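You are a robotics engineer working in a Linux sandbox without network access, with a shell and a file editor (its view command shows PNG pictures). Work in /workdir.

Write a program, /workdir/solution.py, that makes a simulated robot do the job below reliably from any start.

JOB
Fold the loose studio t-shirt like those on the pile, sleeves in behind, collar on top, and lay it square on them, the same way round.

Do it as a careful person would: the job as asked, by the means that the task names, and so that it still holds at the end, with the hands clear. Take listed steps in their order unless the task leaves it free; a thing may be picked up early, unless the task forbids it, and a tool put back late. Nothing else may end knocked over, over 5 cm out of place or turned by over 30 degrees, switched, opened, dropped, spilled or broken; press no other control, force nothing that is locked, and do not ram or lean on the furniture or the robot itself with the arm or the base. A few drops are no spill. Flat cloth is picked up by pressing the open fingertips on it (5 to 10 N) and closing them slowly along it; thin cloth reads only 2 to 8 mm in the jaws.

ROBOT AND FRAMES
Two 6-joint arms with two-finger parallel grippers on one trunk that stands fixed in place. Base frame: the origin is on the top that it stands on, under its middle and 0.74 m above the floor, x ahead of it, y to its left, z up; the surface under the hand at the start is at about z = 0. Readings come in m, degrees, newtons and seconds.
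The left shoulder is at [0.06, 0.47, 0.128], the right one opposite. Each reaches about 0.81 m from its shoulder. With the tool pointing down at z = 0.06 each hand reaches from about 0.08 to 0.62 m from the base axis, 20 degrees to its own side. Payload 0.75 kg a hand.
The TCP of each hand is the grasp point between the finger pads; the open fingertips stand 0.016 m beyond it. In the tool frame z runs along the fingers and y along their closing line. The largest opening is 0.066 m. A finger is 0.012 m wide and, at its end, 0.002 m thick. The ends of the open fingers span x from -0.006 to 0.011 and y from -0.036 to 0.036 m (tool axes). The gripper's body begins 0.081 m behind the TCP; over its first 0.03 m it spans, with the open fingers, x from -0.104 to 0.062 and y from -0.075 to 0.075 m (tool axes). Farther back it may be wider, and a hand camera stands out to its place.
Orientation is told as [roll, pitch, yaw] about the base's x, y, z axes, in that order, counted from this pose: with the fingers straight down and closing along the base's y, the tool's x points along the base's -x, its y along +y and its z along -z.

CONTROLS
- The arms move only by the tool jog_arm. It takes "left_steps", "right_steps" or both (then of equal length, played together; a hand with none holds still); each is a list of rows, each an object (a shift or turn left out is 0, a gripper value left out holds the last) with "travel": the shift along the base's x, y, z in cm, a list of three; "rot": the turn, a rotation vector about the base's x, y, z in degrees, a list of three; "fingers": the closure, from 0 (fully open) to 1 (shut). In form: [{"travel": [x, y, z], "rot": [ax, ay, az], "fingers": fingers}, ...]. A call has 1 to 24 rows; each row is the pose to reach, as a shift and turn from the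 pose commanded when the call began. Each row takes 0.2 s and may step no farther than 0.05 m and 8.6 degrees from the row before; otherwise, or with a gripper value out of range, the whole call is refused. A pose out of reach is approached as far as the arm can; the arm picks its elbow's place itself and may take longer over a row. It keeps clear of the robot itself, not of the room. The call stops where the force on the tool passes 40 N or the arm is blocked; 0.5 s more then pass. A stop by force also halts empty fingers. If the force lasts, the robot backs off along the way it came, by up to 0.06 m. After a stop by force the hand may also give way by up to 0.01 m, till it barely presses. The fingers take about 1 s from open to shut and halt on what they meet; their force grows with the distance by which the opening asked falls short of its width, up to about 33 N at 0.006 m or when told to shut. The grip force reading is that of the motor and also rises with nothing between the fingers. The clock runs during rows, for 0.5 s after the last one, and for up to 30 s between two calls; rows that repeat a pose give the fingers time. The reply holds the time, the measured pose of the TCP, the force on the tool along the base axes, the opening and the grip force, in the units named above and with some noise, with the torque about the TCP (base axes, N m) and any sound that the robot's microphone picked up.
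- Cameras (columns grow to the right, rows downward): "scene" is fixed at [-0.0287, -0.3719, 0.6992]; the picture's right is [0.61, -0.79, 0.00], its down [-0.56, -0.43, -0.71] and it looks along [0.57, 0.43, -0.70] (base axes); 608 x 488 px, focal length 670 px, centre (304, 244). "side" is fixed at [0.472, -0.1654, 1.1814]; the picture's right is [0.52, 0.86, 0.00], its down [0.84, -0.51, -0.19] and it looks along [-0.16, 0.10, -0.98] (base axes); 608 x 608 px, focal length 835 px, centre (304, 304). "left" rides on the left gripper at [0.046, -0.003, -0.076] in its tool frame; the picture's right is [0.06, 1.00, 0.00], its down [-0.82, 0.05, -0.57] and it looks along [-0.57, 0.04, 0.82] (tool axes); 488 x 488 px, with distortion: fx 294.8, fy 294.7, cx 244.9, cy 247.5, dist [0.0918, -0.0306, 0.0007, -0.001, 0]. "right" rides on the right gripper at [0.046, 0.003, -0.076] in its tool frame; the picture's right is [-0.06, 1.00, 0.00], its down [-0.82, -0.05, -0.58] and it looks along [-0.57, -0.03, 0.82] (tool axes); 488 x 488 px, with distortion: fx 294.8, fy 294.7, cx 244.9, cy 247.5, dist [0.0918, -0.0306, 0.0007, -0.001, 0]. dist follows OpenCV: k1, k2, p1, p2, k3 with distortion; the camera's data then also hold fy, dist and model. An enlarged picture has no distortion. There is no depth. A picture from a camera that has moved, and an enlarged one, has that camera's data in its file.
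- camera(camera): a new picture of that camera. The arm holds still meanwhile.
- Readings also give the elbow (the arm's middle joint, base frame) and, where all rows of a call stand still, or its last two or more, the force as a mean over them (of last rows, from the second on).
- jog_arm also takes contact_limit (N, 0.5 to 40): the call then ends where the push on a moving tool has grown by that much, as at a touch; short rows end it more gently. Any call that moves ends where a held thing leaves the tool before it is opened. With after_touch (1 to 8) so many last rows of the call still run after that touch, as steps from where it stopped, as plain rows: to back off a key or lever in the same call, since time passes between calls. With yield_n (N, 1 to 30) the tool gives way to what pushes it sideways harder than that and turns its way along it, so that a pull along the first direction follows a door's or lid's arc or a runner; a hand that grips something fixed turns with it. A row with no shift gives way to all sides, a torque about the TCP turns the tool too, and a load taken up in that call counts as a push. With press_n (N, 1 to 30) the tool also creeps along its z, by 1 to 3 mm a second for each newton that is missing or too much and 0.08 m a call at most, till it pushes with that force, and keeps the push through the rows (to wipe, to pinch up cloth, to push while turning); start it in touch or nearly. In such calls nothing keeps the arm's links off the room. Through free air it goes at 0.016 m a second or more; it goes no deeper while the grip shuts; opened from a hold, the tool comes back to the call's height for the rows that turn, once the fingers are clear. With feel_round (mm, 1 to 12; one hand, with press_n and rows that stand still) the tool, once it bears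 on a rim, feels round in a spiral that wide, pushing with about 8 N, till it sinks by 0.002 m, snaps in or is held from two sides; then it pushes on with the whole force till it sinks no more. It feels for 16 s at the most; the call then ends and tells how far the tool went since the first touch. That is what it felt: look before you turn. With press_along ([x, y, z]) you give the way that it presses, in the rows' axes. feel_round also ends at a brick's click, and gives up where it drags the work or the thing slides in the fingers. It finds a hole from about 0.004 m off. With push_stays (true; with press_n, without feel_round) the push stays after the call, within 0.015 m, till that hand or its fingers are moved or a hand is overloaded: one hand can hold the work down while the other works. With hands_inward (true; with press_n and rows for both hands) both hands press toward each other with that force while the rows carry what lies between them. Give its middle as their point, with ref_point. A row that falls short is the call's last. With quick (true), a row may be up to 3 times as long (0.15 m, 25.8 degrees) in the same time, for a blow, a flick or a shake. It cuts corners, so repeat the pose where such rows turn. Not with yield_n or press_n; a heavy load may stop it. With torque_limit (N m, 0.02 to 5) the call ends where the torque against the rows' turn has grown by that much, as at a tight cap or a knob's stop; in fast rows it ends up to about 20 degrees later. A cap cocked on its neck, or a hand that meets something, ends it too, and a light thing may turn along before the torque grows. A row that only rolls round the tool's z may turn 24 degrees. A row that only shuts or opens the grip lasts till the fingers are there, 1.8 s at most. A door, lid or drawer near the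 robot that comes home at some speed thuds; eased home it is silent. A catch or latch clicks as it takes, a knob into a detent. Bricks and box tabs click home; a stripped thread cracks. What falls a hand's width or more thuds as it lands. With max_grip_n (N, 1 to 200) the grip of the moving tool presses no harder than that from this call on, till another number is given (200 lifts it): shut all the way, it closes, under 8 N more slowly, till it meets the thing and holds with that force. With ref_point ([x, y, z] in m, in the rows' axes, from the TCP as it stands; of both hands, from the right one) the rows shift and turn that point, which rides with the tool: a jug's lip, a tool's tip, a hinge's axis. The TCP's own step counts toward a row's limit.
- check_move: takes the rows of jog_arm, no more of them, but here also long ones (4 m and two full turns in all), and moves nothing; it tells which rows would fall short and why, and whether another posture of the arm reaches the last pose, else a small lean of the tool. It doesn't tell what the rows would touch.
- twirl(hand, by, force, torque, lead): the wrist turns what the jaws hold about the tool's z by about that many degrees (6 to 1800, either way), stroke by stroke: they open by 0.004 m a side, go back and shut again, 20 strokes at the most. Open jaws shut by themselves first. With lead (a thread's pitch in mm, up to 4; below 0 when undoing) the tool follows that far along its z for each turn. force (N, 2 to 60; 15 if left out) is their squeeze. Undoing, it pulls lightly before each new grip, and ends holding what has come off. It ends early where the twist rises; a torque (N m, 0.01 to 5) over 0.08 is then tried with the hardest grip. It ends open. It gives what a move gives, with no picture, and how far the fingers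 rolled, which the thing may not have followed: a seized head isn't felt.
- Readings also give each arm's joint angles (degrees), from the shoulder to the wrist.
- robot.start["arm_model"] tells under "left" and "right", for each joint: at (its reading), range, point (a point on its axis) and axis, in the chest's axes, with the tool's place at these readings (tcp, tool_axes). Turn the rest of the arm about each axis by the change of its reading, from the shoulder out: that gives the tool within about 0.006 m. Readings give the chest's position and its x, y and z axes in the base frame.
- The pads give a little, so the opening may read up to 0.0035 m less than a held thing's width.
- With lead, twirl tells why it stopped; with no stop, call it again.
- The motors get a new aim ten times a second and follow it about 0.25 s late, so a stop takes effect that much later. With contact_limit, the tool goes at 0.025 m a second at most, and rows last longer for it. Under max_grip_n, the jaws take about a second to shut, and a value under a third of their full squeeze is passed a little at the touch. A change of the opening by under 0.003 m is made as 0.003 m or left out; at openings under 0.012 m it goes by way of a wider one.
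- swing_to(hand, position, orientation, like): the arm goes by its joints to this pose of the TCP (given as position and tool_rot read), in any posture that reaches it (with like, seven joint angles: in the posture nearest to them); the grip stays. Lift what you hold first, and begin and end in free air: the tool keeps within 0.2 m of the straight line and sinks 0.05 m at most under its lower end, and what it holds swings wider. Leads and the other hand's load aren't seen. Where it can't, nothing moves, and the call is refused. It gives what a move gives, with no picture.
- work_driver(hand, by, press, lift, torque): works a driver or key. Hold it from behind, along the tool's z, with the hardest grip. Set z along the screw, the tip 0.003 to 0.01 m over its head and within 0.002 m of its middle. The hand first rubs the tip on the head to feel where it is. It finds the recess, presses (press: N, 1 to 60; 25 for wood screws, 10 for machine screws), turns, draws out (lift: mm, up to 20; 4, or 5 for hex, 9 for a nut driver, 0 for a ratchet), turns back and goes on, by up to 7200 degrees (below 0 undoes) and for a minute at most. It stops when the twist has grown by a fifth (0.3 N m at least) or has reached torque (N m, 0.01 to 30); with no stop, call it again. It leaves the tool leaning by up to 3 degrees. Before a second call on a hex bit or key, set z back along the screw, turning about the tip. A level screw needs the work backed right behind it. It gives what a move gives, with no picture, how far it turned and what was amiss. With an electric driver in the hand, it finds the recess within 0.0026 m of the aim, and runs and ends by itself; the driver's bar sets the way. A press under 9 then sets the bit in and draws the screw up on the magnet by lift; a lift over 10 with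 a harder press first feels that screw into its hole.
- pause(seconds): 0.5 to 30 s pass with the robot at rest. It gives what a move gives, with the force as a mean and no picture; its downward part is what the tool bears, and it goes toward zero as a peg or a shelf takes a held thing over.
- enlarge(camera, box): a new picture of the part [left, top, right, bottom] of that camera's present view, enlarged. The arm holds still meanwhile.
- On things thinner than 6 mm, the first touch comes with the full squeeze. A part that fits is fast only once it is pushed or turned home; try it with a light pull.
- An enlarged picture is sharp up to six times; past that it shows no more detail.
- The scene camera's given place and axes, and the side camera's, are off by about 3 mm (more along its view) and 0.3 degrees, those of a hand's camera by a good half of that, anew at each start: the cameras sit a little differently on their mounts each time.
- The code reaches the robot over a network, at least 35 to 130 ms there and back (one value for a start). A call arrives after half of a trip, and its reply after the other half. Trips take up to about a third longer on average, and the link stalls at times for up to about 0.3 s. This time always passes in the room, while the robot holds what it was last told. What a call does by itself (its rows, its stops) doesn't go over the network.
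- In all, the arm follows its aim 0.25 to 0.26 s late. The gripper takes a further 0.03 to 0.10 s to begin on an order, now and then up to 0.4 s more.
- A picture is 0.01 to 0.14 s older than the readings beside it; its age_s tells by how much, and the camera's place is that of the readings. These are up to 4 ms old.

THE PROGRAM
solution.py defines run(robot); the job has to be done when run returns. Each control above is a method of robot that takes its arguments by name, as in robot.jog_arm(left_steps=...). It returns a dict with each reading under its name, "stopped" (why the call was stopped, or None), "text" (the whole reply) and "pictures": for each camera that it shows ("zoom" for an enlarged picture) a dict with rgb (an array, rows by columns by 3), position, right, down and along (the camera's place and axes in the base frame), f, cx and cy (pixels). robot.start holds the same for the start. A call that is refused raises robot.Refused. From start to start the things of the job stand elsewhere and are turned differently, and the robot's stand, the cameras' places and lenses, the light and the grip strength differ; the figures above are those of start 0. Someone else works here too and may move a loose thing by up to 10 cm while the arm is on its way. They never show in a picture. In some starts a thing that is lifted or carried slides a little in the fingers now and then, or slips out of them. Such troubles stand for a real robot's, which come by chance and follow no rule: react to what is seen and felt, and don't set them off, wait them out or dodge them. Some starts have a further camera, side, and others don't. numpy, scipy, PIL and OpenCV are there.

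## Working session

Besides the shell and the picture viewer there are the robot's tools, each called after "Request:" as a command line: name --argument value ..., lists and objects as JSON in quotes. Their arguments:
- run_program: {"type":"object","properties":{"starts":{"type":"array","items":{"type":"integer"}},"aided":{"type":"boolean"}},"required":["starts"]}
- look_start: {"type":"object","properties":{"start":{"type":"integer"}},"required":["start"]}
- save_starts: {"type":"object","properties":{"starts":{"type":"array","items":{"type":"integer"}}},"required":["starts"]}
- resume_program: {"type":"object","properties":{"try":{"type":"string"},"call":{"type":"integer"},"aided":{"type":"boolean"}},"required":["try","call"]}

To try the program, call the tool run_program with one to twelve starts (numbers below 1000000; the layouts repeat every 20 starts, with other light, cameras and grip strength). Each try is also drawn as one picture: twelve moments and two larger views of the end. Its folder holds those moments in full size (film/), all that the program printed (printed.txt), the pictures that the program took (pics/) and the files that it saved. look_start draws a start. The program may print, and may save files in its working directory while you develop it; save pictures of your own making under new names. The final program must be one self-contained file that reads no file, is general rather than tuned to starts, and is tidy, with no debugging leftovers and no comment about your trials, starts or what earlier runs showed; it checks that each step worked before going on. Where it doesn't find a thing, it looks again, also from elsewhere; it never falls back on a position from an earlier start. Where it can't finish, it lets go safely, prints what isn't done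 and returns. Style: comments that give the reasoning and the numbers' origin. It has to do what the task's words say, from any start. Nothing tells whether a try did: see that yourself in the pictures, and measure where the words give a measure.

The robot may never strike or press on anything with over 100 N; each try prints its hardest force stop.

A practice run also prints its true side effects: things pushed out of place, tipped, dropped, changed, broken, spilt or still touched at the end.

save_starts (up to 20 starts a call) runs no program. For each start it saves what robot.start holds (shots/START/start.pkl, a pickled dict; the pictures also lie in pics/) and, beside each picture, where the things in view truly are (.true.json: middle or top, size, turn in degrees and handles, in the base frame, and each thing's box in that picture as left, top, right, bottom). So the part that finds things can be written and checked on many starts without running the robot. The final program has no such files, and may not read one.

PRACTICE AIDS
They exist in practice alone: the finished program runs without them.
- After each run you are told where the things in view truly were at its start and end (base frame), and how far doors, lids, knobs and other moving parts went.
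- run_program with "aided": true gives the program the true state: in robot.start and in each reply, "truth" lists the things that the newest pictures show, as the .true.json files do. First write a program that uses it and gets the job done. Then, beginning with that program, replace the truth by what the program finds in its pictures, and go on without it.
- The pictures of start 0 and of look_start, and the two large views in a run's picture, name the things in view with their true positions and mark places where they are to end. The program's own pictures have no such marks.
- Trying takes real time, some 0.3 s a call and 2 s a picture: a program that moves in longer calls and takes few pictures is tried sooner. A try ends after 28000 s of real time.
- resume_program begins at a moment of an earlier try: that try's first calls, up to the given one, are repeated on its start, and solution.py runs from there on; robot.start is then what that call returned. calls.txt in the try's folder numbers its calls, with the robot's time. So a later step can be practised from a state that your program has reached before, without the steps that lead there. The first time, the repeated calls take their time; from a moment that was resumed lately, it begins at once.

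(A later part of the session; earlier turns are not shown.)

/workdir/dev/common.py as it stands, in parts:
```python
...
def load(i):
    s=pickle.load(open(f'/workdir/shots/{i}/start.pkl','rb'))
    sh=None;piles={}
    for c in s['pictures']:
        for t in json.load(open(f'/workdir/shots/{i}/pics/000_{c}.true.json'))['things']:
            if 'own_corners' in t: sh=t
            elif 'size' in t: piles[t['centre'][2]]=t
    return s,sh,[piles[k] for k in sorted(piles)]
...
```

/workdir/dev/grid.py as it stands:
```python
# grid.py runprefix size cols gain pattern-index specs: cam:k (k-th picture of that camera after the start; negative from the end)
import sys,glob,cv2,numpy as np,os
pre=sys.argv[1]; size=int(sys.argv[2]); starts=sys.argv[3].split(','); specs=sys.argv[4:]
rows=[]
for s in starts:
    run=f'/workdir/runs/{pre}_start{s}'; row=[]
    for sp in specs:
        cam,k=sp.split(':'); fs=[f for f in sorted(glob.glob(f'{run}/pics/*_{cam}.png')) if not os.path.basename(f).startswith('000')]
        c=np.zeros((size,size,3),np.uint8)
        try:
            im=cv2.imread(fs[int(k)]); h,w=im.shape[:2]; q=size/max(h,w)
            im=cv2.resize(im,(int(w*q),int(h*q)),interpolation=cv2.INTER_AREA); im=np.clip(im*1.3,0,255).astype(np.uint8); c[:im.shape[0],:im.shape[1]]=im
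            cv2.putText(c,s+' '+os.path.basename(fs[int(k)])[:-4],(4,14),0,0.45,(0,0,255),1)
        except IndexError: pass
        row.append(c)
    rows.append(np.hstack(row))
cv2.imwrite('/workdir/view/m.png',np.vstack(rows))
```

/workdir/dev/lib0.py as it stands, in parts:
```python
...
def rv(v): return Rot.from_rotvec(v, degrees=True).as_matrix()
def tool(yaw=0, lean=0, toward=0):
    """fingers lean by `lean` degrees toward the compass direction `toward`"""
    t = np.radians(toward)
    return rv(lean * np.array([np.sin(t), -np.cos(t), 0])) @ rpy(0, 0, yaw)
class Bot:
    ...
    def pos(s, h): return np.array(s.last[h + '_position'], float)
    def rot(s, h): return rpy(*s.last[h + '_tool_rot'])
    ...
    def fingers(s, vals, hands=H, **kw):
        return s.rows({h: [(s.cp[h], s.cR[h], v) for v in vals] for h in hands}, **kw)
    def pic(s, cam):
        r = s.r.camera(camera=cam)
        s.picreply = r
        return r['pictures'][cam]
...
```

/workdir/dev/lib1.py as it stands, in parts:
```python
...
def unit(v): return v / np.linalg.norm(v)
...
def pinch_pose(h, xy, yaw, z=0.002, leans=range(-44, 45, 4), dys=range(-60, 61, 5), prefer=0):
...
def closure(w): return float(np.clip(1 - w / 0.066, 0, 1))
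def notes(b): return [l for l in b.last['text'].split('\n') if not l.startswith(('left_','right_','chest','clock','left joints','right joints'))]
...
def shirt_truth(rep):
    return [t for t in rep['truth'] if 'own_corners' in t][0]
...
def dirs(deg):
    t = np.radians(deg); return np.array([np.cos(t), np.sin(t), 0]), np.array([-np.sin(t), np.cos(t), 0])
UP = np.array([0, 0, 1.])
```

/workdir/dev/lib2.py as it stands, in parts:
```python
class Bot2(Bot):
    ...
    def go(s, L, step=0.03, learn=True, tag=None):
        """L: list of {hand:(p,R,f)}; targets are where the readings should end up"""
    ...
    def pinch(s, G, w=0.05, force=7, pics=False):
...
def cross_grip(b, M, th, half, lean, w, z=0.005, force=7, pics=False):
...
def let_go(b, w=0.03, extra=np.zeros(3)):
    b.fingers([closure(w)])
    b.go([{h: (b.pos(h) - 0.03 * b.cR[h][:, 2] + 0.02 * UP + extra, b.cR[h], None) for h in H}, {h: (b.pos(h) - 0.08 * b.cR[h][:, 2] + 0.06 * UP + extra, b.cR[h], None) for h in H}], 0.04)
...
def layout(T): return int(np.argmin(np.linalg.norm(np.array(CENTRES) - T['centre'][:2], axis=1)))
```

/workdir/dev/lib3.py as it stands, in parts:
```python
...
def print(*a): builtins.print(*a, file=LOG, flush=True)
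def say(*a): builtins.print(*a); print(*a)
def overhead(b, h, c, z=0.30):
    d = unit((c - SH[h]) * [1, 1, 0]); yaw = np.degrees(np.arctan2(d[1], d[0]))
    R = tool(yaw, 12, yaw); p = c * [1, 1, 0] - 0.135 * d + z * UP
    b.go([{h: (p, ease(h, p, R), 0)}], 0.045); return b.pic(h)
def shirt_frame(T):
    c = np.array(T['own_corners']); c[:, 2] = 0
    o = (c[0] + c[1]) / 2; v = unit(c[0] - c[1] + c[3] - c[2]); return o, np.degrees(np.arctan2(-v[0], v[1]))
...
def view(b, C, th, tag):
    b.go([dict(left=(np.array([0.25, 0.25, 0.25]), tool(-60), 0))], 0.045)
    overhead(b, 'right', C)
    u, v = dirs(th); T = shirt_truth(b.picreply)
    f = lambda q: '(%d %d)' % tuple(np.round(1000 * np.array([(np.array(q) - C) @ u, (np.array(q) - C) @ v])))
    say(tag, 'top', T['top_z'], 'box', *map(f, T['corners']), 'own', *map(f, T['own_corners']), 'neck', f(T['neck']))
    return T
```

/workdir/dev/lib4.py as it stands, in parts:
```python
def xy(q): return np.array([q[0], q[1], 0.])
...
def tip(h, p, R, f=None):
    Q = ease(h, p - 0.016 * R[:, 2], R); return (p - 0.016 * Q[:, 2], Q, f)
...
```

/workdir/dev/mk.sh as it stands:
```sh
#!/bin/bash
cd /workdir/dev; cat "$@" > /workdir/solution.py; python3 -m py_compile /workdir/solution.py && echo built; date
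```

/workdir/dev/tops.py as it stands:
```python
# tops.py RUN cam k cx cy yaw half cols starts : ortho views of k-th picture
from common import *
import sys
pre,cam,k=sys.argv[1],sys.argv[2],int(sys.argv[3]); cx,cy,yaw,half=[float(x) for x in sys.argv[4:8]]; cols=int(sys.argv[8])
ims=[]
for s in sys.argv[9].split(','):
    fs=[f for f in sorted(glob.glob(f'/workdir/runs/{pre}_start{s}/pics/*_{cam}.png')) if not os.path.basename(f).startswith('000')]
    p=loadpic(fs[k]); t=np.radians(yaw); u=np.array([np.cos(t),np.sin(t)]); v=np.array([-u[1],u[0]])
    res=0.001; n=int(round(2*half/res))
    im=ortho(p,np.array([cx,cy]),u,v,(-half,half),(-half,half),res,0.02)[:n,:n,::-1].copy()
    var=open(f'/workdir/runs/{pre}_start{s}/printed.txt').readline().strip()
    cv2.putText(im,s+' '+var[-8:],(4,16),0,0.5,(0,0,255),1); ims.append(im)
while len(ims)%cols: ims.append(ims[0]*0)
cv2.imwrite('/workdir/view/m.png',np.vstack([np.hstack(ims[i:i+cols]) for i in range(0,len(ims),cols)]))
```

Request:
run_program --starts '[1,19,13,8,15,17,2,4]' --aided true

```text
start 1: the program ran to its end; ended at 71 s after 43 calls; force stops 1, the hardest at 48 N; side effects: none; picture: runs/010_start1/film.png
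truly, at the start (base frame, m): blue studio t-shirt middle [0.427, -0.1, 0.002], its own corners (two of the hem, then the upper outer ends) [[0.212, 0.036, 0.002], [0.233, -0.264, 0.003], [0.544, -0.322, 0.003], [0.512, 0.137, 0.003]], the middle of its top edge [0.607, -0.087, 0.002], 100% lying open; folded blue t-shirt middle [0.249, 0.219, 0.03], turned -107.0 degrees; folded blue t-shirt middle [0.249, 0.21, 0.01], turned -110.0 degrees
truly, at the end (base frame, m): blue studio t-shirt middle [0.335, -0.148, 0.009], its own corners (two of the hem, then the upper outer ends) [[0.137, -0.152, 0.008], [0.146, -0.129, 0.012], [0.427, -0.158, 0.027], [0.439, -0.084, 0.011]], the middle of its top edge [0.506, -0.145, 0.006], 44% lying open; folded blue t-shirt middle [0.249, 0.219, 0.03], turned -107.0 degrees; folded blue t-shirt middle [0.249, 0.21, 0.01], turned -110.0 degrees
H 0.082
g1 0.0033 0.0035
g2 0.0033 0.0024
g3 0.0 0.0
top 0.036

start 19: the program ran to its end; ended at 81 s after 42 calls; force stops 0; side effects: none; picture: runs/010_start19/film.png
truly, at the start (base frame, m): blue studio t-shirt middle [0.433, -0.141, 0.002], its own corners (two of the hem, then the upper outer ends) [[0.216, -0.007, 0.002], [0.241, -0.307, 0.002], [0.552, -0.362, 0.003], [0.515, 0.097, 0.003]], the middle of its top edge [0.612, -0.126, 0.002], 100% lying open; folded blue t-shirt middle [0.299, 0.262, 0.03], turned -84.0 degrees; folded blue t-shirt middle [0.306, 0.259, 0.01], turned -87.0 degrees
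truly, at the end (base frame, m): blue studio t-shirt middle [0.333, -0.152, 0.01], its own corners (two of the hem, then the upper outer ends) [[0.136, -0.14, 0.007], [0.15, -0.119, 0.011], [0.419, -0.153, 0.026], [0.435, -0.095, 0.017]], the middle of its top edge [0.503, -0.146, 0.009], 43% lying open; folded blue t-shirt middle [0.299, 0.262, 0.03], turned -84.0 degrees; folded blue t-shirt middle [0.306, 0.259, 0.01], turned -87.0 degrees
H 0.082
g1 0.0032 0.0034
g2 0.0034 0.0029
g3 0.0 0.0
top 0.039

start 13: the program ran to its end; ended at 68 s after 42 calls; force stops 0; side effects: none; picture: runs/010_start13/film.png
truly, at the start (base frame, m): blue studio t-shirt middle [0.398, -0.153, 0.002], its own corners (two of the hem, then the upper outer ends) [[0.187, -0.01, 0.002], [0.199, -0.311, 0.002], [0.507, -0.379, 0.003], [0.49, 0.081, 0.003]], the middle of its top edge [0.578, -0.146, 0.002], 100% lying open; folded blue t-shirt middle [0.223, 0.242, 0.03], turned -113.0 degrees; folded blue t-shirt middle [0.222, 0.233, 0.01], turned -116.0 degrees
truly, at the end (base frame, m): blue studio t-shirt middle [0.399, -0.131, 0.015], its own corners (two of the hem, then the upper outer ends) [[0.357, -0.104, 0.036], [0.475, -0.074, 0.031], [0.444, -0.131, 0.023], [0.473, -0.093, 0.008]], the middle of its top edge [0.524, -0.153, 0.002], 30% lying open; folded blue t-shirt middle [0.223, 0.242, 0.03], turned -113.0 degrees; folded blue t-shirt middle [0.222, 0.233, 0.01], turned -116.0 degrees
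H 0.088
g1 0.0034 0.0036
g2 0.0036 0.0034
g3 0.0016 0.0
top 0.048

start 8: the program ran to its end; ended at 80 s after 42 calls; force stops 1, the hardest at 40 N; side effects: none; picture: runs/010_start8/film.png
truly, at the start (base frame, m): blue studio t-shirt middle [0.369, -0.095, 0.002], its own corners (two of the hem, then the upper outer ends) [[0.148, 0.03, 0.002], [0.183, -0.269, 0.002], [0.496, -0.312, 0.003], [0.442, 0.145, 0.003]], the middle of its top edge [0.548, -0.074, 0.002], 100% lying open; folded blue t-shirt middle [0.274, 0.321, 0.03], turned -95.0 degrees; folded blue t-shirt middle [0.279, 0.314, 0.01], turned -97.0 degrees
truly, at the end (base frame, m): blue studio t-shirt middle [0.337, -0.155, 0.01], its own corners (two of the hem, then the upper outer ends) [[0.135, -0.157, 0.007], [0.15, -0.155, 0.015], [0.442, -0.154, 0.035], [0.434, -0.097, 0.02]], the middle of its top edge [0.507, -0.142, 0.003], 39% lying open; folded blue t-shirt middle [0.274, 0.321, 0.03], turned -95.0 degrees; folded blue t-shirt middle [0.279, 0.314, 0.01], turned -97.0 degrees
H 0.076
g1 0.0042 0.0035
g2 0.0064 0.0019
g3 0.0 0.0
top 0.037

start 15: the program ran to its end; ended at 72 s after 42 calls; force stops 0; side effects: none; picture: runs/010_start15/film.png
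truly, at the start (base frame, m): blue studio t-shirt middle [0.349, -0.095, 0.002], its own corners (two of the hem, then the upper outer ends) [[0.143, 0.054, 0.002], [0.145, -0.247, 0.002], [0.452, -0.324, 0.003], [0.448, 0.136, 0.003]], the middle of its top edge [0.529, -0.093, 0.002], 100% lying open; folded blue t-shirt middle [0.355, 0.353, 0.03], turned -117.0 degrees; folded blue t-shirt middle [0.352, 0.344, 0.01], turned -119.0 degrees
truly, at the end (base frame, m): blue studio t-shirt middle [0.331, -0.153, 0.013], its own corners (two of the hem, then the upper outer ends) [[0.129, -0.146, 0.008], [0.144, -0.135, 0.017], [0.446, -0.143, 0.025], [0.433, -0.102, 0.021]], the middle of its top edge [0.497, -0.145, 0.018], 35% lying open; folded blue t-shirt middle [0.355, 0.353, 0.03], turned -117.0 degrees; folded blue t-shirt middle [0.352, 0.344, 0.01], turned -119.0 degrees
C 0.082
g1 0.004 0.0035
g2 0.0033 0.0031
g3 0.0 0.0
top 0.042

start 17: the program ran to its end; ended at 78 s after 42 calls; force stops 0; side effects: none; picture: runs/010_start17/film.png
truly, at the start (base frame, m): blue studio t-shirt middle [0.423, -0.089, 0.002], its own corners (two of the hem, then the upper outer ends) [[0.201, 0.035, 0.002], [0.237, -0.263, 0.002], [0.551, -0.306, 0.003], [0.495, 0.151, 0.003]], the middle of its top edge [0.602, -0.068, 0.002], 100% lying open; folded blue t-shirt middle [0.307, 0.305, 0.03], turned -94.0 degrees; folded blue t-shirt middle [0.312, 0.298, 0.01], turned -96.0 degrees
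truly, at the end (base frame, m): blue studio t-shirt middle [0.213, -0.17, 0.02], its own corners (two of the hem, then the upper outer ends) [[0.141, -0.185, 0.007], [0.148, -0.141, 0.008], [0.215, -0.146, 0.027], [0.171, -0.122, 0.037]], the middle of its top edge [0.111, -0.186, 0.012], 23% lying open; folded blue t-shirt middle [0.307, 0.305, 0.03], turned -94.0 degrees; folded blue t-shirt middle [0.312, 0.298, 0.01], turned -96.0 degrees
C 0.082
g1 0.0031 0.005
g2 0.0038 0.0019
g3 0.0024 0.0038
top 0.053

start 2: the program ran to its end; ended at 75 s after 42 calls; force stops 0; side effects: none; picture: runs/010_start2/film.png
truly, at the start (base frame, m): blue studio t-shirt middle [0.302, -0.11, 0.002], its own corners (two of the hem, then the upper outer ends) [[0.106, 0.053, 0.002], [0.088, -0.248, 0.002], [0.388, -0.346, 0.003], [0.417, 0.113, 0.003]], the middle of its top edge [0.482, -0.121, 0.002], 100% lying open; folded blue t-shirt middle [0.308, 0.332, 0.03], turned -111.0 degrees; folded blue t-shirt middle [0.307, 0.323, 0.01], turned -113.0 degrees
truly, at the end (base frame, m): blue studio t-shirt middle [0.239, -0.176, 0.019], its own corners (two of the hem, then the upper outer ends) [[0.12, -0.128, 0.008], [0.148, -0.102, 0.014], [0.334, -0.181, 0.001], [0.272, -0.223, 0.034]], the middle of its top edge [0.212, -0.237, 0.002], 29% lying open; folded blue t-shirt middle [0.308, 0.332, 0.03], turned -111.0 degrees; folded blue t-shirt middle [0.307, 0.323, 0.01], turned -113.0 degrees
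C 0.088
g1 0.0037 0.0035
g2 0.0035 0.0022
g3 0.0 0.002
top 0.057

start 4: the program ran to its end; ended at 88 s after 42 calls; force stops 0; side effects: none; picture: runs/010_start4/film.png
truly, at the start (base frame, m): blue studio t-shirt middle [0.379, -0.144, 0.002], its own corners (two of the hem, then the upper outer ends) [[0.163, -0.008, 0.002], [0.185, -0.309, 0.002], [0.496, -0.366, 0.003], [0.463, 0.093, 0.003]], the middle of its top edge [0.558, -0.13, 0.002], 100% lying open; folded blue t-shirt middle [0.168, 0.162, 0.03], turned -70.0 degrees; folded blue t-shirt middle [0.175, 0.161, 0.01], turned -73.0 degrees
truly, at the end (base frame, m): blue studio t-shirt middle [0.24, -0.177, 0.022], its own corners (two of the hem, then the upper outer ends) [[0.135, -0.134, 0.018], [0.14, -0.137, 0.025], [0.31, -0.134, 0.034], [0.257, -0.138, 0.021]], the middle of its top edge [0.167, -0.161, 0.033], 22% lying open; folded blue t-shirt middle [0.168, 0.162, 0.03], turned -70.0 degrees; folded blue t-shirt middle [0.175, 0.161, 0.01], turned -73.0 degrees
C 0.076
g1 0.0032 0.0043
g2 0.0032 0.0022
g3 0.0 0.0025
top 0.061
```

```bash
cd /workdir; for k in 0 1 2; do python3 dev/tops.py 010 right $k 0.34 -0.08 0 0.23 8 1,19,13,8,15,17,2,4; cp view/m.png view/t$k.png; done; python3 -c "
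import cv2,numpy as np
a=[cv2.imread(f'/workdir/view/t{k}.png') for k in range(3)]
im=np.vstack([np.hstack([x[:,i*460+30:i*460+380] for i in range(8)]) for x in a]); im=cv2.resize(im,None,fx=0.7,fy=0.7,interpolation=cv2.INTER_AREA); cv2.imwrite('/workdir/view/m.png',np.clip(im*1.3,0,255).astype('uint8'))"
```

```text
(no output)
```

View /workdir/view/m.png

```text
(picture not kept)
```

```bash
cd /workdir/dev; python3 - <<'EOF'
from common import *
s,sh,p=load(0)
print(list(s.keys()))
m=s['arm_model']
for h in m: 
    print(h)
    for k,v in m[h].items(): print(' ',k,v)
EOF
head -c 1500 ../runs/010_start1/calls.txt; grep -n STOP -A1 ../runs/010_start*/log.txt | cut -c1-330
```

```text
['stopped', 'text', 'clock', 'left_position', 'left_tool_rot', 'left_contact_force', 'left_wrist_torque', 'left_grip_width', 'left_grasp_force', 'left_joint angles', 'left_elbow', 'right_position', 'right_tool_rot', 'right_contact_force', 'right_wrist_torque', 'right_grip_width', 'right_grasp_force', 'right_joint angles', 'right_elbow', 'chest position', 'chest axes', 'pictures', 'arm_model']
left
  at [55.56, 36.86, 0.0, 39.16, -0.04, 104.86, 55.44]
  range [[-175.0, 175.0], [-104.0, 70.0], [0.0, 0.0], [2.0, 178.0], [-175.0, 175.0], [-105.0, 126.0], [-175.0, 175.0]]
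  point [[0.06, 0.47, -0.048], [0.06, 0.47, 0.0], [0.06, 0.47, 0.0], [0.1887, 0.2823, 0.2043], [0.2985, 0.1222, 0.2527], [0.3534, 0.0422, 0.2768], [0.3525, 0.0436, 0.1721]]
  axis [[0.0, 0.0, -1.0], [0.8247, 0.5655, 0.0], [0.0, 0.0, 0.0], [0.8247, 0.5655, 0.0], [-0.5488, 0.8003, -0.2416], [0.8246, 0.5657, 0.0006], [0.0082, -0.013, 0.9999]]
  slides [False, False, False, False, False, False, False]
  tcp [0.3518, 0.0448, 0.0771]
  tool_axes [[-1.0, 0.0012, 0.0074], [0.0013, 0.9999, 0.013], [-0.0074, 0.013, -0.9999]]
right
  at [32.76, 0.19, 0.0, 93.64, -0.02, 86.81, 32.65]
  range [[-175.0, 175.0], [-104.0, 70.0], [0.0, 0.0], [2.0, 178.0], [-175.0, 175.0], [-105.0, 126.0], [-175.0, 175.0]]
  point [[0.06, -0.47, -0.048], [0.06, -0.47, 0.0], [0.06, -0.47, 0.0], [0.1109, -0.4372, 0.2998], [0.2787, -0.3293, 0.2865], [0.3626, -0.2753, 0.2798], [0.3617, -0.2759, 0.1751]]
  axis [[0.0, 0.0, 1.0], [-0.5411, 0.8409, 0.0], [0.0, 0.0, 0.0], [-0.5411, 0.8409, 0.0], [0.8391, 0.5399, -0.0667], [-0.5411, 0.8409, -0.0004], [-0.0091, -0.0063, -0.9999]]
  slides [False, False, False, False, False, False, False]
  tcp [0.3609, -0.2765, 0.0801]
  tool_axes [[-1.0, -0.0011, 0.0083], [-0.0012, 1.0, -0.0063], [-0.0083, -0.0063, -0.9999]]
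1 3.1 s jog_arm
2 4.1 s jog_arm
3 5.6 s jog_arm
4 8.6 s jog_arm
5 11.9 s jog_arm
6 14.3 s jog_arm
7 16.4 s jog_arm
8 17.4 s jog_arm
9 18.6 s jog_arm
10 19.8 s jog_arm
11 22.5 s jog_arm
12 24.7 s jog_arm
13 24.7 s camera
14 26.9 s jog_arm
15 30.0 s jog_arm
16 30.8 s jog_arm
17 32.3 s jog_arm
18 34.7 s jog_arm
19 36.1 s jog_arm
20 37.8 s jog_arm
21 39.2 s jog_arm
22 40.4 s jog_arm
23 41.7 s jog_arm
24 44.5 s jog_arm
25 46.6 s jog_arm
26 46.6 s camera
27 48.0 s jog_arm
28 50.9 s jog_arm
29 51.6 s jog_arm
30 53.2 s jog_arm
31 54.4 s jog_arm
32 55.6 s jog_arm
33 57.2 s jog_arm
34 59.5 s jog_arm
35 59.6 s camera
36 61.2 s jog_arm
37 63.0 s jog_arm
38 64.6 s jog_arm
39 67.0 s jog_arm
40 69.0 s jog_arm
41 69.0 s camera
42 70.4 s jog_arm
43 70.5 s camera
../runs/010_start1/log.txt:24:STOP stopped in row 2 (right hand): the force on the tool passed its limit at 48 N (the readings are from after the stop); the commanded pose is now the measured one
../runs/010_start1/log.txt-25-[pinched] t=55.6 left err=[3. 1. 8.] w=0.0 gf=25.6 right err=[-7.  0.  5.] w=0.0 gf=25.6
--
../runs/010_start8/log.txt:24:STOP stopped in row 5 (right hand): the force on the tool passed its limit at 40 N (the readings are from after the stop); the commanded pose is now the measured one
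../runs/010_start8/log.txt-25-[pinched] t=64.2 left err=[-2. -3.  6.] w=0.0 gf=25.3 right err=[2. 4. 6.] w=0.0 gf=10.2
```

```bash
cd /workdir/dev; cat > lib5.py <<'EOF'
DATA = []
class Bot3(Bot2):
    def rows(s, path, **kw):
        before = {h: (s.cp[h], s.cR[h], s.last[h + '_joint angles']) for h in path}
        ok = super().rows(path, **kw)
        for h in path:
            DATA.append(dict(h=h, before=before[h], path=path[h], kw=kw, ok=ok, notes=notes(s), q=s.last[h + '_joint angles'], p=s.pos(h), R=s.rot(h), F=s.last[h + '_contact_force']))
        pickle.dump((s.r.start['arm_model'], DATA), open('data.pkl', 'wb'))
        return ok
def sides2(b, o, yaw, C, th, vline, hrev, pics=False):
    u, v = dirs(yaw); UA = {'left': 0.016, 'right': 0.358}
    G = {h: pinch_pose(h, (o + UA[h] * u + vline * v)[:2], yaw) for h in H}
    b.pinch(G, 0.05); say('g1', *[b.last[h + '_grip_width'] for h in H])
    def at(C, th, lat, z):
        u, v = dirs(th)
        return {h: tip(h, C + (UA[h] - 0.195 + 0.003 * (1 if h == 'right' else -1)) * u + lat * v + (z + 0.002) * UP, rv([0, 0, th - yaw]) @ G[h][1]) for h in H}
    C0 = o + 0.195 * u
    b.go([at(C0 + (C - C0) * k, yaw + (th - yaw) * k, vline + 0.01 * k, z) for k, z in [(0, 0.045), (0.3, 0.14), (0.6, 0.22), (0.85, 0.29), (1, 0.335)]], 0.04, tag='hang')
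    d = 0.145 - hrev
    b.go([at(C, th, 0.05, 0.295), at(C, th, -0.03, 0.215)], tag='pre')
    b.go([at(C, th, -0.075, 0.17)], tag='pre2')
    b.go([at(C, th, -0.10 - d, hrev)], tag='rev')
    if pics: b.pic('left')
    b.go([at(C, th, -0.07 - d, hrev - 0.004)], tag='m0')
    if pics: b.pic('left')
    b.go([at(C, th, -0.035 - 1.3 * d, hrev - 0.026)], tag='m1')
    b.go([at(C, th, -0.005 - 1.5 * d, hrev - 0.045)], tag='m2')
    if pics: b.pic('left')
    b.go([at(C, th, 0.025 - 1.7 * d, 0.07)], tag='m3')
    b.go([at(C, th, 0.05 - 2 * d, 0.04)], tag='m4')
    if pics: b.pic('left')
    b.go([at(C, th, 0.065 - 2 * d, 0.014)], tag='down', learn=False)
    b.fingers([closure(0.03)])
    b.go([at(C, th, 0.075 - 2 * d, 0.045), at(C, th, 0.08 - 2 * d, 0.11)], 0.03)
EOF
cat > e10.py <<'EOF'
def run(robot):
    b = Bot3(robot)
    T = shirt_truth(robot.start); k = layout(T)
    inset, lay = {1: (0.02, 'n'), 19: (0.027, 'n'), 13: (0.034, 'n'), 11: (0.02, 'q'), 16: (0.027, 'q'), 8: (0.034, 'q'),
           15: (0.02, 'n'), 17: (0.027, 'n'), 2: (0.034, 'n'), 4: (0.02, 'q'), 6: (0.027, 'q'), 12: (0.034, 'q')}[k]
    say('%d%s' % (inset * 1000, lay))
    o, yaw = shirt_frame(T)
    C = np.array([0.32, -0.09, 0]); th = 0; u, v = dirs(th)
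    sides2(b, o, yaw, C, th, 0.084, 0.145, pics=k in (1, 16, 2))
    T = view(b, C, th, 'strip')
    N = xy(T['neck'])
    c = np.array(T['corners']); c[:, 2] = 0; c = c[np.argsort(c @ u)]; hem = c[:2].mean(0)
    u = unit(N - hem); th = np.degrees(np.arctan2(u[1], u[0])); u, v = dirs(th)
    D = np.array([0.36, -0.05, 0]); half = 0.086
    b.go([dict(right=(np.array([0.3, -0.3, 0.2]), tool(60), 0))], 0.045)
    M = N - 0.192 * u
    at = cross_grip(b, M, th, half - inset, 42, 0.06, z=0.006, force=8)
    say('half grip', *[b.last[h + '_grip_width'] for h in H])
    b.go([at(M, th, 0, 0.06)], tag='lift')
    th = 0
    b.go([at(D, th, 0.04, 0.15), at(D, th, 0.10, 0.235)], tag='hang'); b.pic('scene')
    if lay == 'q':
        P = [at(D, th, *x) for x in [(0.01, 0.205), (-0.07, 0.145), (-0.115, 0.08), (-0.125, 0.045)]]
        b.rows({h: [(w[h][0] + b.bias[h], w[h][1], None) for w in P] for h in H}, quick=True)
    else:
        b.go([at(D, th, *x) for x in [(0.01, 0.20), (-0.065, 0.145), (-0.11, 0.085), (-0.125, 0.045)]], 0.049, tag='down', learn=False)
    print('laid', *[b.pos(h) for h in H])
    let_go(b, 0.03); T = view(b, D - [0.05, 0.02, 0], th, 'packet'); say('mid z', T['centre'][2])
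    overhead(b, 'right', D - [0.03, 0.04, 0], 0.15)
EOF
./mk.sh lib0.py lib1.py lib2.py lib3.py lib4.py lib5.py e10.py
```

```text
built
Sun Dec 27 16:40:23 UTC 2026
```

Request:
run_program --starts '[1,19,13,11,16,8,15,17,2,4,6,12]' --aided true

```text
start 1: the program ran to its end; ended at 61 s after 39 calls; force stops 0; side effects: none; picture: runs/011_start1/film.png
truly, at the start (base frame, m): blue studio t-shirt middle [0.427, -0.1, 0.002], its own corners (two of the hem, then the upper outer ends) [[0.212, 0.036, 0.002], [0.233, -0.264, 0.003], [0.544, -0.322, 0.003], [0.512, 0.137, 0.003]], the middle of its top edge [0.607, -0.087, 0.002], 100% lying open; folded blue t-shirt middle [0.249, 0.219, 0.03], turned -107.0 degrees; folded blue t-shirt middle [0.249, 0.21, 0.01], turned -110.0 degrees
truly, at the end (base frame, m): blue studio t-shirt middle [0.285, -0.049, 0.016], its own corners (two of the hem, then the upper outer ends) [[0.352, 0.017, 0.007], [0.338, -0.1, 0.008], [0.32, -0.056, 0.009], [0.341, -0.043, 0.011]], the middle of its top edge [0.399, -0.05, 0.002], 33% lying open; folded blue t-shirt middle [0.249, 0.219, 0.03], turned -107.0 degrees; folded blue t-shirt middle [0.249, 0.21, 0.01], turned -110.0 degrees
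20n
g1 0.0033 0.0035
strip top 0.023 box (174 91) (-191 87) (-196 -80) (200 -47) own (-186 64) (-191 -22) (95 41) (111 -28) neck (186 3)
half grip 0.0064 0.0051
packet top 0.048 box (62 131) (-94 114) (-106 -70) (105 -30) own (42 87) (28 -30) (10 14) (31 27) neck (89 20)
mid z 0.016

start 19: the program ran to its end; ended at 61 s after 35 calls; force stops 0; side effects: none; picture: runs/011_start19/film.png
truly, at the start (base frame, m): blue studio t-shirt middle [0.433, -0.141, 0.002], its own corners (two of the hem, then the upper outer ends) [[0.216, -0.007, 0.002], [0.241, -0.307, 0.002], [0.552, -0.362, 0.003], [0.515, 0.097, 0.003]], the middle of its top edge [0.612, -0.126, 0.002], 100% lying open; folded blue t-shirt middle [0.299, 0.262, 0.03], turned -84.0 degrees; folded blue t-shirt middle [0.306, 0.259, 0.01], turned -87.0 degrees
truly, at the end (base frame, m): blue studio t-shirt middle [0.284, -0.054, 0.015], its own corners (two of the hem, then the upper outer ends) [[0.352, 0.013, 0.005], [0.345, -0.108, 0.008], [0.334, -0.051, 0.008], [0.341, -0.069, 0.013]], the middle of its top edge [0.398, -0.051, 0.002], 32% lying open; folded blue t-shirt middle [0.299, 0.262, 0.03], turned -84.0 degrees; folded blue t-shirt middle [0.306, 0.259, 0.01], turned -87.0 degrees
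27n
g1 0.0032 0.0034
strip top 0.028 box (-187 93) (-193 -74) (184 -67) (181 79) own (-186 71) (-184 -10) (93 52) (106 -50) neck (187 -3)
half grip 0.0079 0.0077
packet top 0.05 box (64 123) (-100 104) (-101 -69) (72 -76) own (42 83) (35 -38) (24 19) (31 1) neck (88 19)
mid z 0.015

start 13: the program ran to its end; ended at 55 s after 35 calls; force stops 0; side effects: none; picture: runs/011_start13/film.png
truly, at the start (base frame, m): blue studio t-shirt middle [0.398, -0.153, 0.002], its own corners (two of the hem, then the upper outer ends) [[0.187, -0.01, 0.002], [0.199, -0.311, 0.002], [0.507, -0.379, 0.003], [0.49, 0.081, 0.003]], the middle of its top edge [0.578, -0.146, 0.002], 100% lying open; folded blue t-shirt middle [0.223, 0.242, 0.03], turned -113.0 degrees; folded blue t-shirt middle [0.222, 0.233, 0.01], turned -116.0 degrees
truly, at the end (base frame, m): blue studio t-shirt middle [0.282, -0.047, 0.016], its own corners (two of the hem, then the upper outer ends) [[0.333, 0.075, 0.008], [0.341, -0.09, 0.006], [0.313, -0.054, 0.005], [0.342, -0.04, 0.001]], the middle of its top edge [0.398, -0.051, 0.002], 35% lying open; folded blue t-shirt middle [0.223, 0.242, 0.03], turned -113.0 degrees; folded blue t-shirt middle [0.222, 0.233, 0.01], turned -116.0 degrees
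34n
g1 0.0032 0.0036
strip top 0.028 box (-191 85) (-200 -67) (186 -59) (173 79) own (-187 63) (-195 -18) (89 37) (113 -35) neck (183 -6)
half grip 0.0084 0.006
packet top 0.064 box (59 131) (-98 107) (-84 -73) (100 -32) own (23 145) (31 -20) (3 16) (32 30) neck (88 19)
mid z 0.016

start 11: the program ran to its end; ended at 65 s after 35 calls; force stops 0; side effects: none; picture: runs/011_start11/film.png
truly, at the start (base frame, m): blue studio t-shirt middle [0.427, -0.15, 0.002], its own corners (two of the hem, then the upper outer ends) [[0.212, -0.014, 0.002], [0.233, -0.314, 0.003], [0.544, -0.372, 0.003], [0.512, 0.087, 0.003]], the middle of its top edge [0.607, -0.137, 0.002], 100% lying open; folded blue t-shirt middle [0.325, 0.23, 0.03], turned -65.0 degrees; folded blue t-shirt middle [0.332, 0.229, 0.01], turned -67.0 degrees
truly, at the end (base frame, m): blue studio t-shirt middle [0.274, -0.047, 0.016], its own corners (two of the hem, then the upper outer ends) [[0.343, 0.02, 0.008], [0.342, -0.143, 0.005], [0.278, -0.051, 0.005], [0.32, -0.065, 0.007]], the middle of its top edge [0.387, -0.064, 0.002], 32% lying open; folded blue t-shirt middle [0.325, 0.23, 0.03], turned -65.0 degrees; folded blue t-shirt middle [0.332, 0.229, 0.01], turned -67.0 degrees
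20q
g1 0.0072 0.0034
strip top 0.027 box (180 70) (-194 75) (-194 -113) (197 -54) own (-192 19) (-196 -79) (73 24) (110 -60) neck (185 -3)
half grip 0.0062 0.008
packet top 0.061 box (-101 108) (-93 -76) (83 -47) (71 111) own (33 90) (32 -73) (-32 19) (10 5) neck (77 6)
mid z 0.016

start 16: the program ran to its end; ended at 60 s after 39 calls; force stops 0; side effects: none; picture: runs/011_start16/film.png
truly, at the start (base frame, m): blue studio t-shirt middle [0.35, -0.132, 0.002], its own corners (two of the hem, then the upper outer ends) [[0.133, 0.002, 0.002], [0.158, -0.298, 0.002], [0.469, -0.353, 0.003], [0.432, 0.106, 0.003]], the middle of its top edge [0.529, -0.117, 0.002], 100% lying open; folded blue t-shirt middle [0.325, 0.286, 0.03], turned -68.0 degrees; folded blue t-shirt middle [0.332, 0.287, 0.01], turned -70.0 degrees
truly, at the end (base frame, m): blue studio t-shirt middle [0.278, -0.05, 0.016], its own corners (two of the hem, then the upper outer ends) [[0.334, -0.004, 0.004], [0.324, -0.135, 0.006], [0.327, -0.079, 0.001], [0.32, -0.064, 0.007]], the middle of its top edge [0.398, -0.035, 0.002], 33% lying open; folded blue t-shirt middle [0.325, 0.286, 0.03], turned -68.0 degrees; folded blue t-shirt middle [0.332, 0.287, 0.01], turned -70.0 degrees
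27q
g1 0.0031 0.0034
strip top 0.035 box (176 76) (-193 76) (-195 -99) (196 -51) own (-188 22) (-197 -60) (91 26) (111 -38) neck (183 -5)
half grip 0.0065 0.005
packet top 0.056 box (66 126) (-118 102) (-101 -56) (86 -41) own (24 66) (14 -65) (17 -9) (10 6) neck (88 35)
mid z 0.016

start 8: the program ran to its end; ended at 62 s after 35 calls; force stops 0; side effects: none; picture: runs/011_start8/film.png
truly, at the start (base frame, m): blue studio t-shirt middle [0.369, -0.095, 0.002], its own corners (two of the hem, then the upper outer ends) [[0.148, 0.03, 0.002], [0.183, -0.269, 0.002], [0.496, -0.312, 0.003], [0.442, 0.145, 0.003]], the middle of its top edge [0.548, -0.074, 0.002], 100% lying open; folded blue t-shirt middle [0.274, 0.321, 0.03], turned -95.0 degrees; folded blue t-shirt middle [0.279, 0.314, 0.01], turned -97.0 degrees
truly, at the end (base frame, m): blue studio t-shirt middle [0.277, -0.044, 0.018], its own corners (two of the hem, then the upper outer ends) [[0.321, 0.071, 0.018], [0.336, -0.098, 0.005], [0.318, -0.037, 0.001], [0.326, -0.046, 0.002]], the middle of its top edge [0.399, -0.045, 0.002], 33% lying open; folded blue t-shirt middle [0.274, 0.321, 0.03], turned -95.0 degrees; folded blue t-shirt middle [0.279, 0.314, 0.01], turned -97.0 degrees
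34q
g1 0.008 0.0038
strip top 0.026 box (177 81) (-191 87) (-195 -73) (200 -52) own (-190 44) (-189 -7) (91 63) (112 -38) neck (186 -3)
half grip 0.007 0.0058
packet top 0.054 box (64 127) (-120 98) (-97 -58) (83 -47) own (11 141) (26 -28) (8 33) (16 24) neck (89 25)
mid z 0.018

start 15: the program ran to its end; ended at 68 s after 35 calls; force stops 0; side effects: none; picture: runs/011_start15/film.png
truly, at the start (base frame, m): blue studio t-shirt middle [0.349, -0.095, 0.002], its own corners (two of the hem, then the upper outer ends) [[0.143, 0.054, 0.002], [0.145, -0.247, 0.002], [0.452, -0.324, 0.003], [0.448, 0.136, 0.003]], the middle of its top edge [0.529, -0.093, 0.002], 100% lying open; folded blue t-shirt middle [0.355, 0.353, 0.03], turned -117.0 degrees; folded blue t-shirt middle [0.352, 0.344, 0.01], turned -119.0 degrees
truly, at the end (base frame, m): blue studio t-shirt middle [0.279, -0.051, 0.015], its own corners (two of the hem, then the upper outer ends) [[0.34, 0.014, 0.011], [0.343, -0.125, 0.007], [0.296, -0.051, 0.005], [0.335, -0.055, 0.009]], the middle of its top edge [0.396, -0.054, 0.002], 34% lying open; folded blue t-shirt middle [0.355, 0.353, 0.03], turned -117.0 degrees; folded blue t-shirt middle [0.352, 0.344, 0.01], turned -119.0 degrees
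20n
g1 0.0035 0.0042
strip top 0.025 box (176 87) (-190 90) (-192 -81) (199 -47) own (-191 47) (-187 -32) (89 41) (112 -39) neck (188 4)
half grip 0.0064 0.0081
packet top 0.051 box (-105 111) (-105 -70) (62 -76) (76 111) own (30 84) (33 -55) (-14 19) (25 15) neck (86 16)
mid z 0.015

start 17: the program ran to its end; ended at 58 s after 35 calls; force stops 0; side effects: none; picture: runs/011_start17/film.png
truly, at the start (base frame, m): blue studio t-shirt middle [0.423, -0.089, 0.002], its own corners (two of the hem, then the upper outer ends) [[0.201, 0.035, 0.002], [0.237, -0.263, 0.002], [0.551, -0.306, 0.003], [0.495, 0.151, 0.003]], the middle of its top edge [0.602, -0.068, 0.002], 100% lying open; folded blue t-shirt middle [0.307, 0.305, 0.03], turned -94.0 degrees; folded blue t-shirt middle [0.312, 0.298, 0.01], turned -96.0 degrees
truly, at the end (base frame, m): blue studio t-shirt middle [0.284, -0.05, 0.016], its own corners (two of the hem, then the upper outer ends) [[0.337, 0.043, 0.017], [0.35, -0.111, 0.005], [0.298, -0.046, 0.005], [0.325, -0.07, 0.005]], the middle of its top edge [0.401, -0.061, 0.002], 33% lying open; folded blue t-shirt middle [0.307, 0.305, 0.03], turned -94.0 degrees; folded blue t-shirt middle [0.312, 0.298, 0.01], turned -96.0 degrees
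27n
g1 0.0053 0.0036
strip top 0.024 box (176 86) (-194 84) (-198 -97) (194 -49) own (-195 33) (-198 -52) (76 46) (110 -51) neck (181 2)
half grip 0.007 0.0058
packet top 0.05 box (84 103) (-110 106) (-100 -74) (101 -43) own (27 113) (40 -41) (-12 24) (15 0) neck (91 9)
mid z 0.016

start 2: the program ran to its end; ended at 55 s after 39 calls; force stops 0; side effects: none; picture: runs/011_start2/film.png
truly, at the start (base frame, m): blue studio t-shirt middle [0.302, -0.11, 0.002], its own corners (two of the hem, then the upper outer ends) [[0.106, 0.053, 0.002], [0.088, -0.248, 0.002], [0.388, -0.346, 0.003], [0.417, 0.113, 0.003]], the middle of its top edge [0.482, -0.121, 0.002], 100% lying open; folded blue t-shirt middle [0.308, 0.332, 0.03], turned -111.0 degrees; folded blue t-shirt middle [0.307, 0.323, 0.01], turned -113.0 degrees
truly, at the end (base frame, m): blue studio t-shirt middle [0.278, -0.053, 0.015], its own corners (two of the hem, then the upper outer ends) [[0.339, 0.052, 0.009], [0.343, -0.09, 0.007], [0.342, -0.086, 0.015], [0.338, -0.052, 0.007]], the middle of its top edge [0.384, -0.065, 0.002], 33% lying open; folded blue t-shirt middle [0.308, 0.332, 0.03], turned -111.0 degrees; folded blue t-shirt middle [0.307, 0.323, 0.01], turned -113.0 degrees
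34n
g1 0.004 0.0037
strip top 0.028 box (-183 90) (-194 -74) (183 -63) (176 76) own (-185 78) (-183 -12) (117 23) (112 -39) neck (188 2)
half grip 0.0067 0.0057
packet top 0.047 box (56 122) (-112 106) (-109 -73) (35 -100) own (29 122) (33 -20) (32 -16) (28 18) neck (74 5)
mid z 0.015

start 4: the program ran to its end; ended at 60 s after 35 calls; force stops 0; side effects: none; picture: runs/011_start4/film.png
truly, at the start (base frame, m): blue studio t-shirt middle [0.379, -0.144, 0.002], its own corners (two of the hem, then the upper outer ends) [[0.163, -0.008, 0.002], [0.185, -0.309, 0.002], [0.496, -0.366, 0.003], [0.463, 0.093, 0.003]], the middle of its top edge [0.558, -0.13, 0.002], 100% lying open; folded blue t-shirt middle [0.168, 0.162, 0.03], turned -70.0 degrees; folded blue t-shirt middle [0.175, 0.161, 0.01], turned -73.0 degrees
truly, at the end (base frame, m): blue studio t-shirt middle [0.282, -0.052, 0.016], its own corners (two of the hem, then the upper outer ends) [[0.364, 0.024, 0.004], [0.33, -0.129, 0.003], [0.277, -0.071, 0.005], [0.348, -0.079, 0.019]], the middle of its top edge [0.395, -0.059, 0.002], 30% lying open; folded blue t-shirt middle [0.168, 0.162, 0.03], turned -70.0 degrees; folded blue t-shirt middle [0.175, 0.161, 0.01], turned -73.0 degrees
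20q
g1 0.0043 0.0036
strip top 0.032 box (180 76) (-193 88) (-194 -94) (195 -48) own (-197 35) (-199 -50) (81 5) (102 -51) neck (183 3)
half grip 0.0079 0.0036
packet top 0.056 box (74 107) (-102 95) (-99 -64) (94 -40) own (54 94) (20 -59) (-33 -1) (38 -9) neck (85 11)
mid z 0.016

start 6: the program ran to its end; ended at 54 s after 35 calls; force stops 0; side effects: none; picture: runs/011_start6/film.png
truly, at the start (base frame, m): blue studio t-shirt middle [0.32, -0.099, 0.002], its own corners (two of the hem, then the upper outer ends) [[0.107, 0.04, 0.002], [0.124, -0.261, 0.003], [0.434, -0.323, 0.003], [0.407, 0.137, 0.003]], the middle of its top edge [0.5, -0.088, 0.002], 100% lying open; folded blue t-shirt middle [0.148, 0.265, 0.03], turned -81.0 degrees; folded blue t-shirt middle [0.155, 0.263, 0.01], turned -84.0 degrees
truly, at the end (base frame, m): blue studio t-shirt middle [0.282, -0.04, 0.015], its own corners (two of the hem, then the upper outer ends) [[0.341, 0.009, 0.004], [0.321, -0.151, 0.003], [0.331, -0.05, 0.002], [0.328, -0.032, 0.005]], the middle of its top edge [0.402, -0.036, 0.002], 36% lying open; folded blue t-shirt middle [0.148, 0.265, 0.03], turned -81.0 degrees; folded blue t-shirt middle [0.155, 0.263, 0.01], turned -84.0 degrees
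27q
g1 0.0041 0.0034
strip top 0.034 box (177 72) (-190 93) (-204 -89) (184 -71) own (-187 49) (-205 -48) (82 37) (112 -34) neck (181 -20)
half grip 0.0071 0.0054
packet top 0.05 box (62 146) (-99 119) (-105 -51) (71 -69) own (31 79) (11 -81) (21 20) (18 38) neck (92 34)
mid z 0.015

start 12: the program ran to its end; ended at 55 s after 35 calls; force stops 0; side effects: none; picture: runs/011_start12/film.png
truly, at the start (base frame, m): blue studio t-shirt middle [0.37, -0.194, 0.002], its own corners (two of the hem, then the upper outer ends) [[0.149, -0.068, 0.002], [0.183, -0.368, 0.002], [0.496, -0.411, 0.003], [0.444, 0.046, 0.003]], the middle of its top edge [0.549, -0.174, 0.002], 100% lying open; folded blue t-shirt middle [0.264, 0.213, 0.03], turned -59.0 degrees; folded blue t-shirt middle [0.271, 0.21, 0.01], turned -62.0 degrees
truly, at the end (base frame, m): blue studio t-shirt middle [0.28, -0.057, 0.012], its own corners (two of the hem, then the upper outer ends) [[0.339, 0.061, 0.002], [0.342, -0.108, 0.004], [0.326, -0.055, 0.006], [0.318, -0.036, 0.005]], the middle of its top edge [0.398, -0.058, 0.002], 37% lying open; folded blue t-shirt middle [0.264, 0.213, 0.03], turned -59.0 degrees; folded blue t-shirt middle [0.271, 0.21, 0.01], turned -62.0 degrees
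34q
g1 0.0038 0.0038
strip top 0.025 box (-186 117) (-196 -76) (178 -77) (197 48) own (-194 97) (-191 -19) (96 43) (103 -34) neck (183 -1)
half grip 0.0056 0.0064
packet top 0.049 box (56 124) (-108 101) (-106 -84) (79 -72) own (29 131) (32 -38) (16 15) (8 34) neck (88 12)
mid z 0.012
```

```bash
cd /workdir; python3 dev/tops.py 011 right -2 0.33 -0.05 0 0.14 6 1,15,11,4,19,17,16,6,13,2,8,12; cp view/m.png view/a.png; python3 dev/grid.py 011 400 1,16,2 left:0 left:1 left:2 left:3
```

```text
(no output)
```

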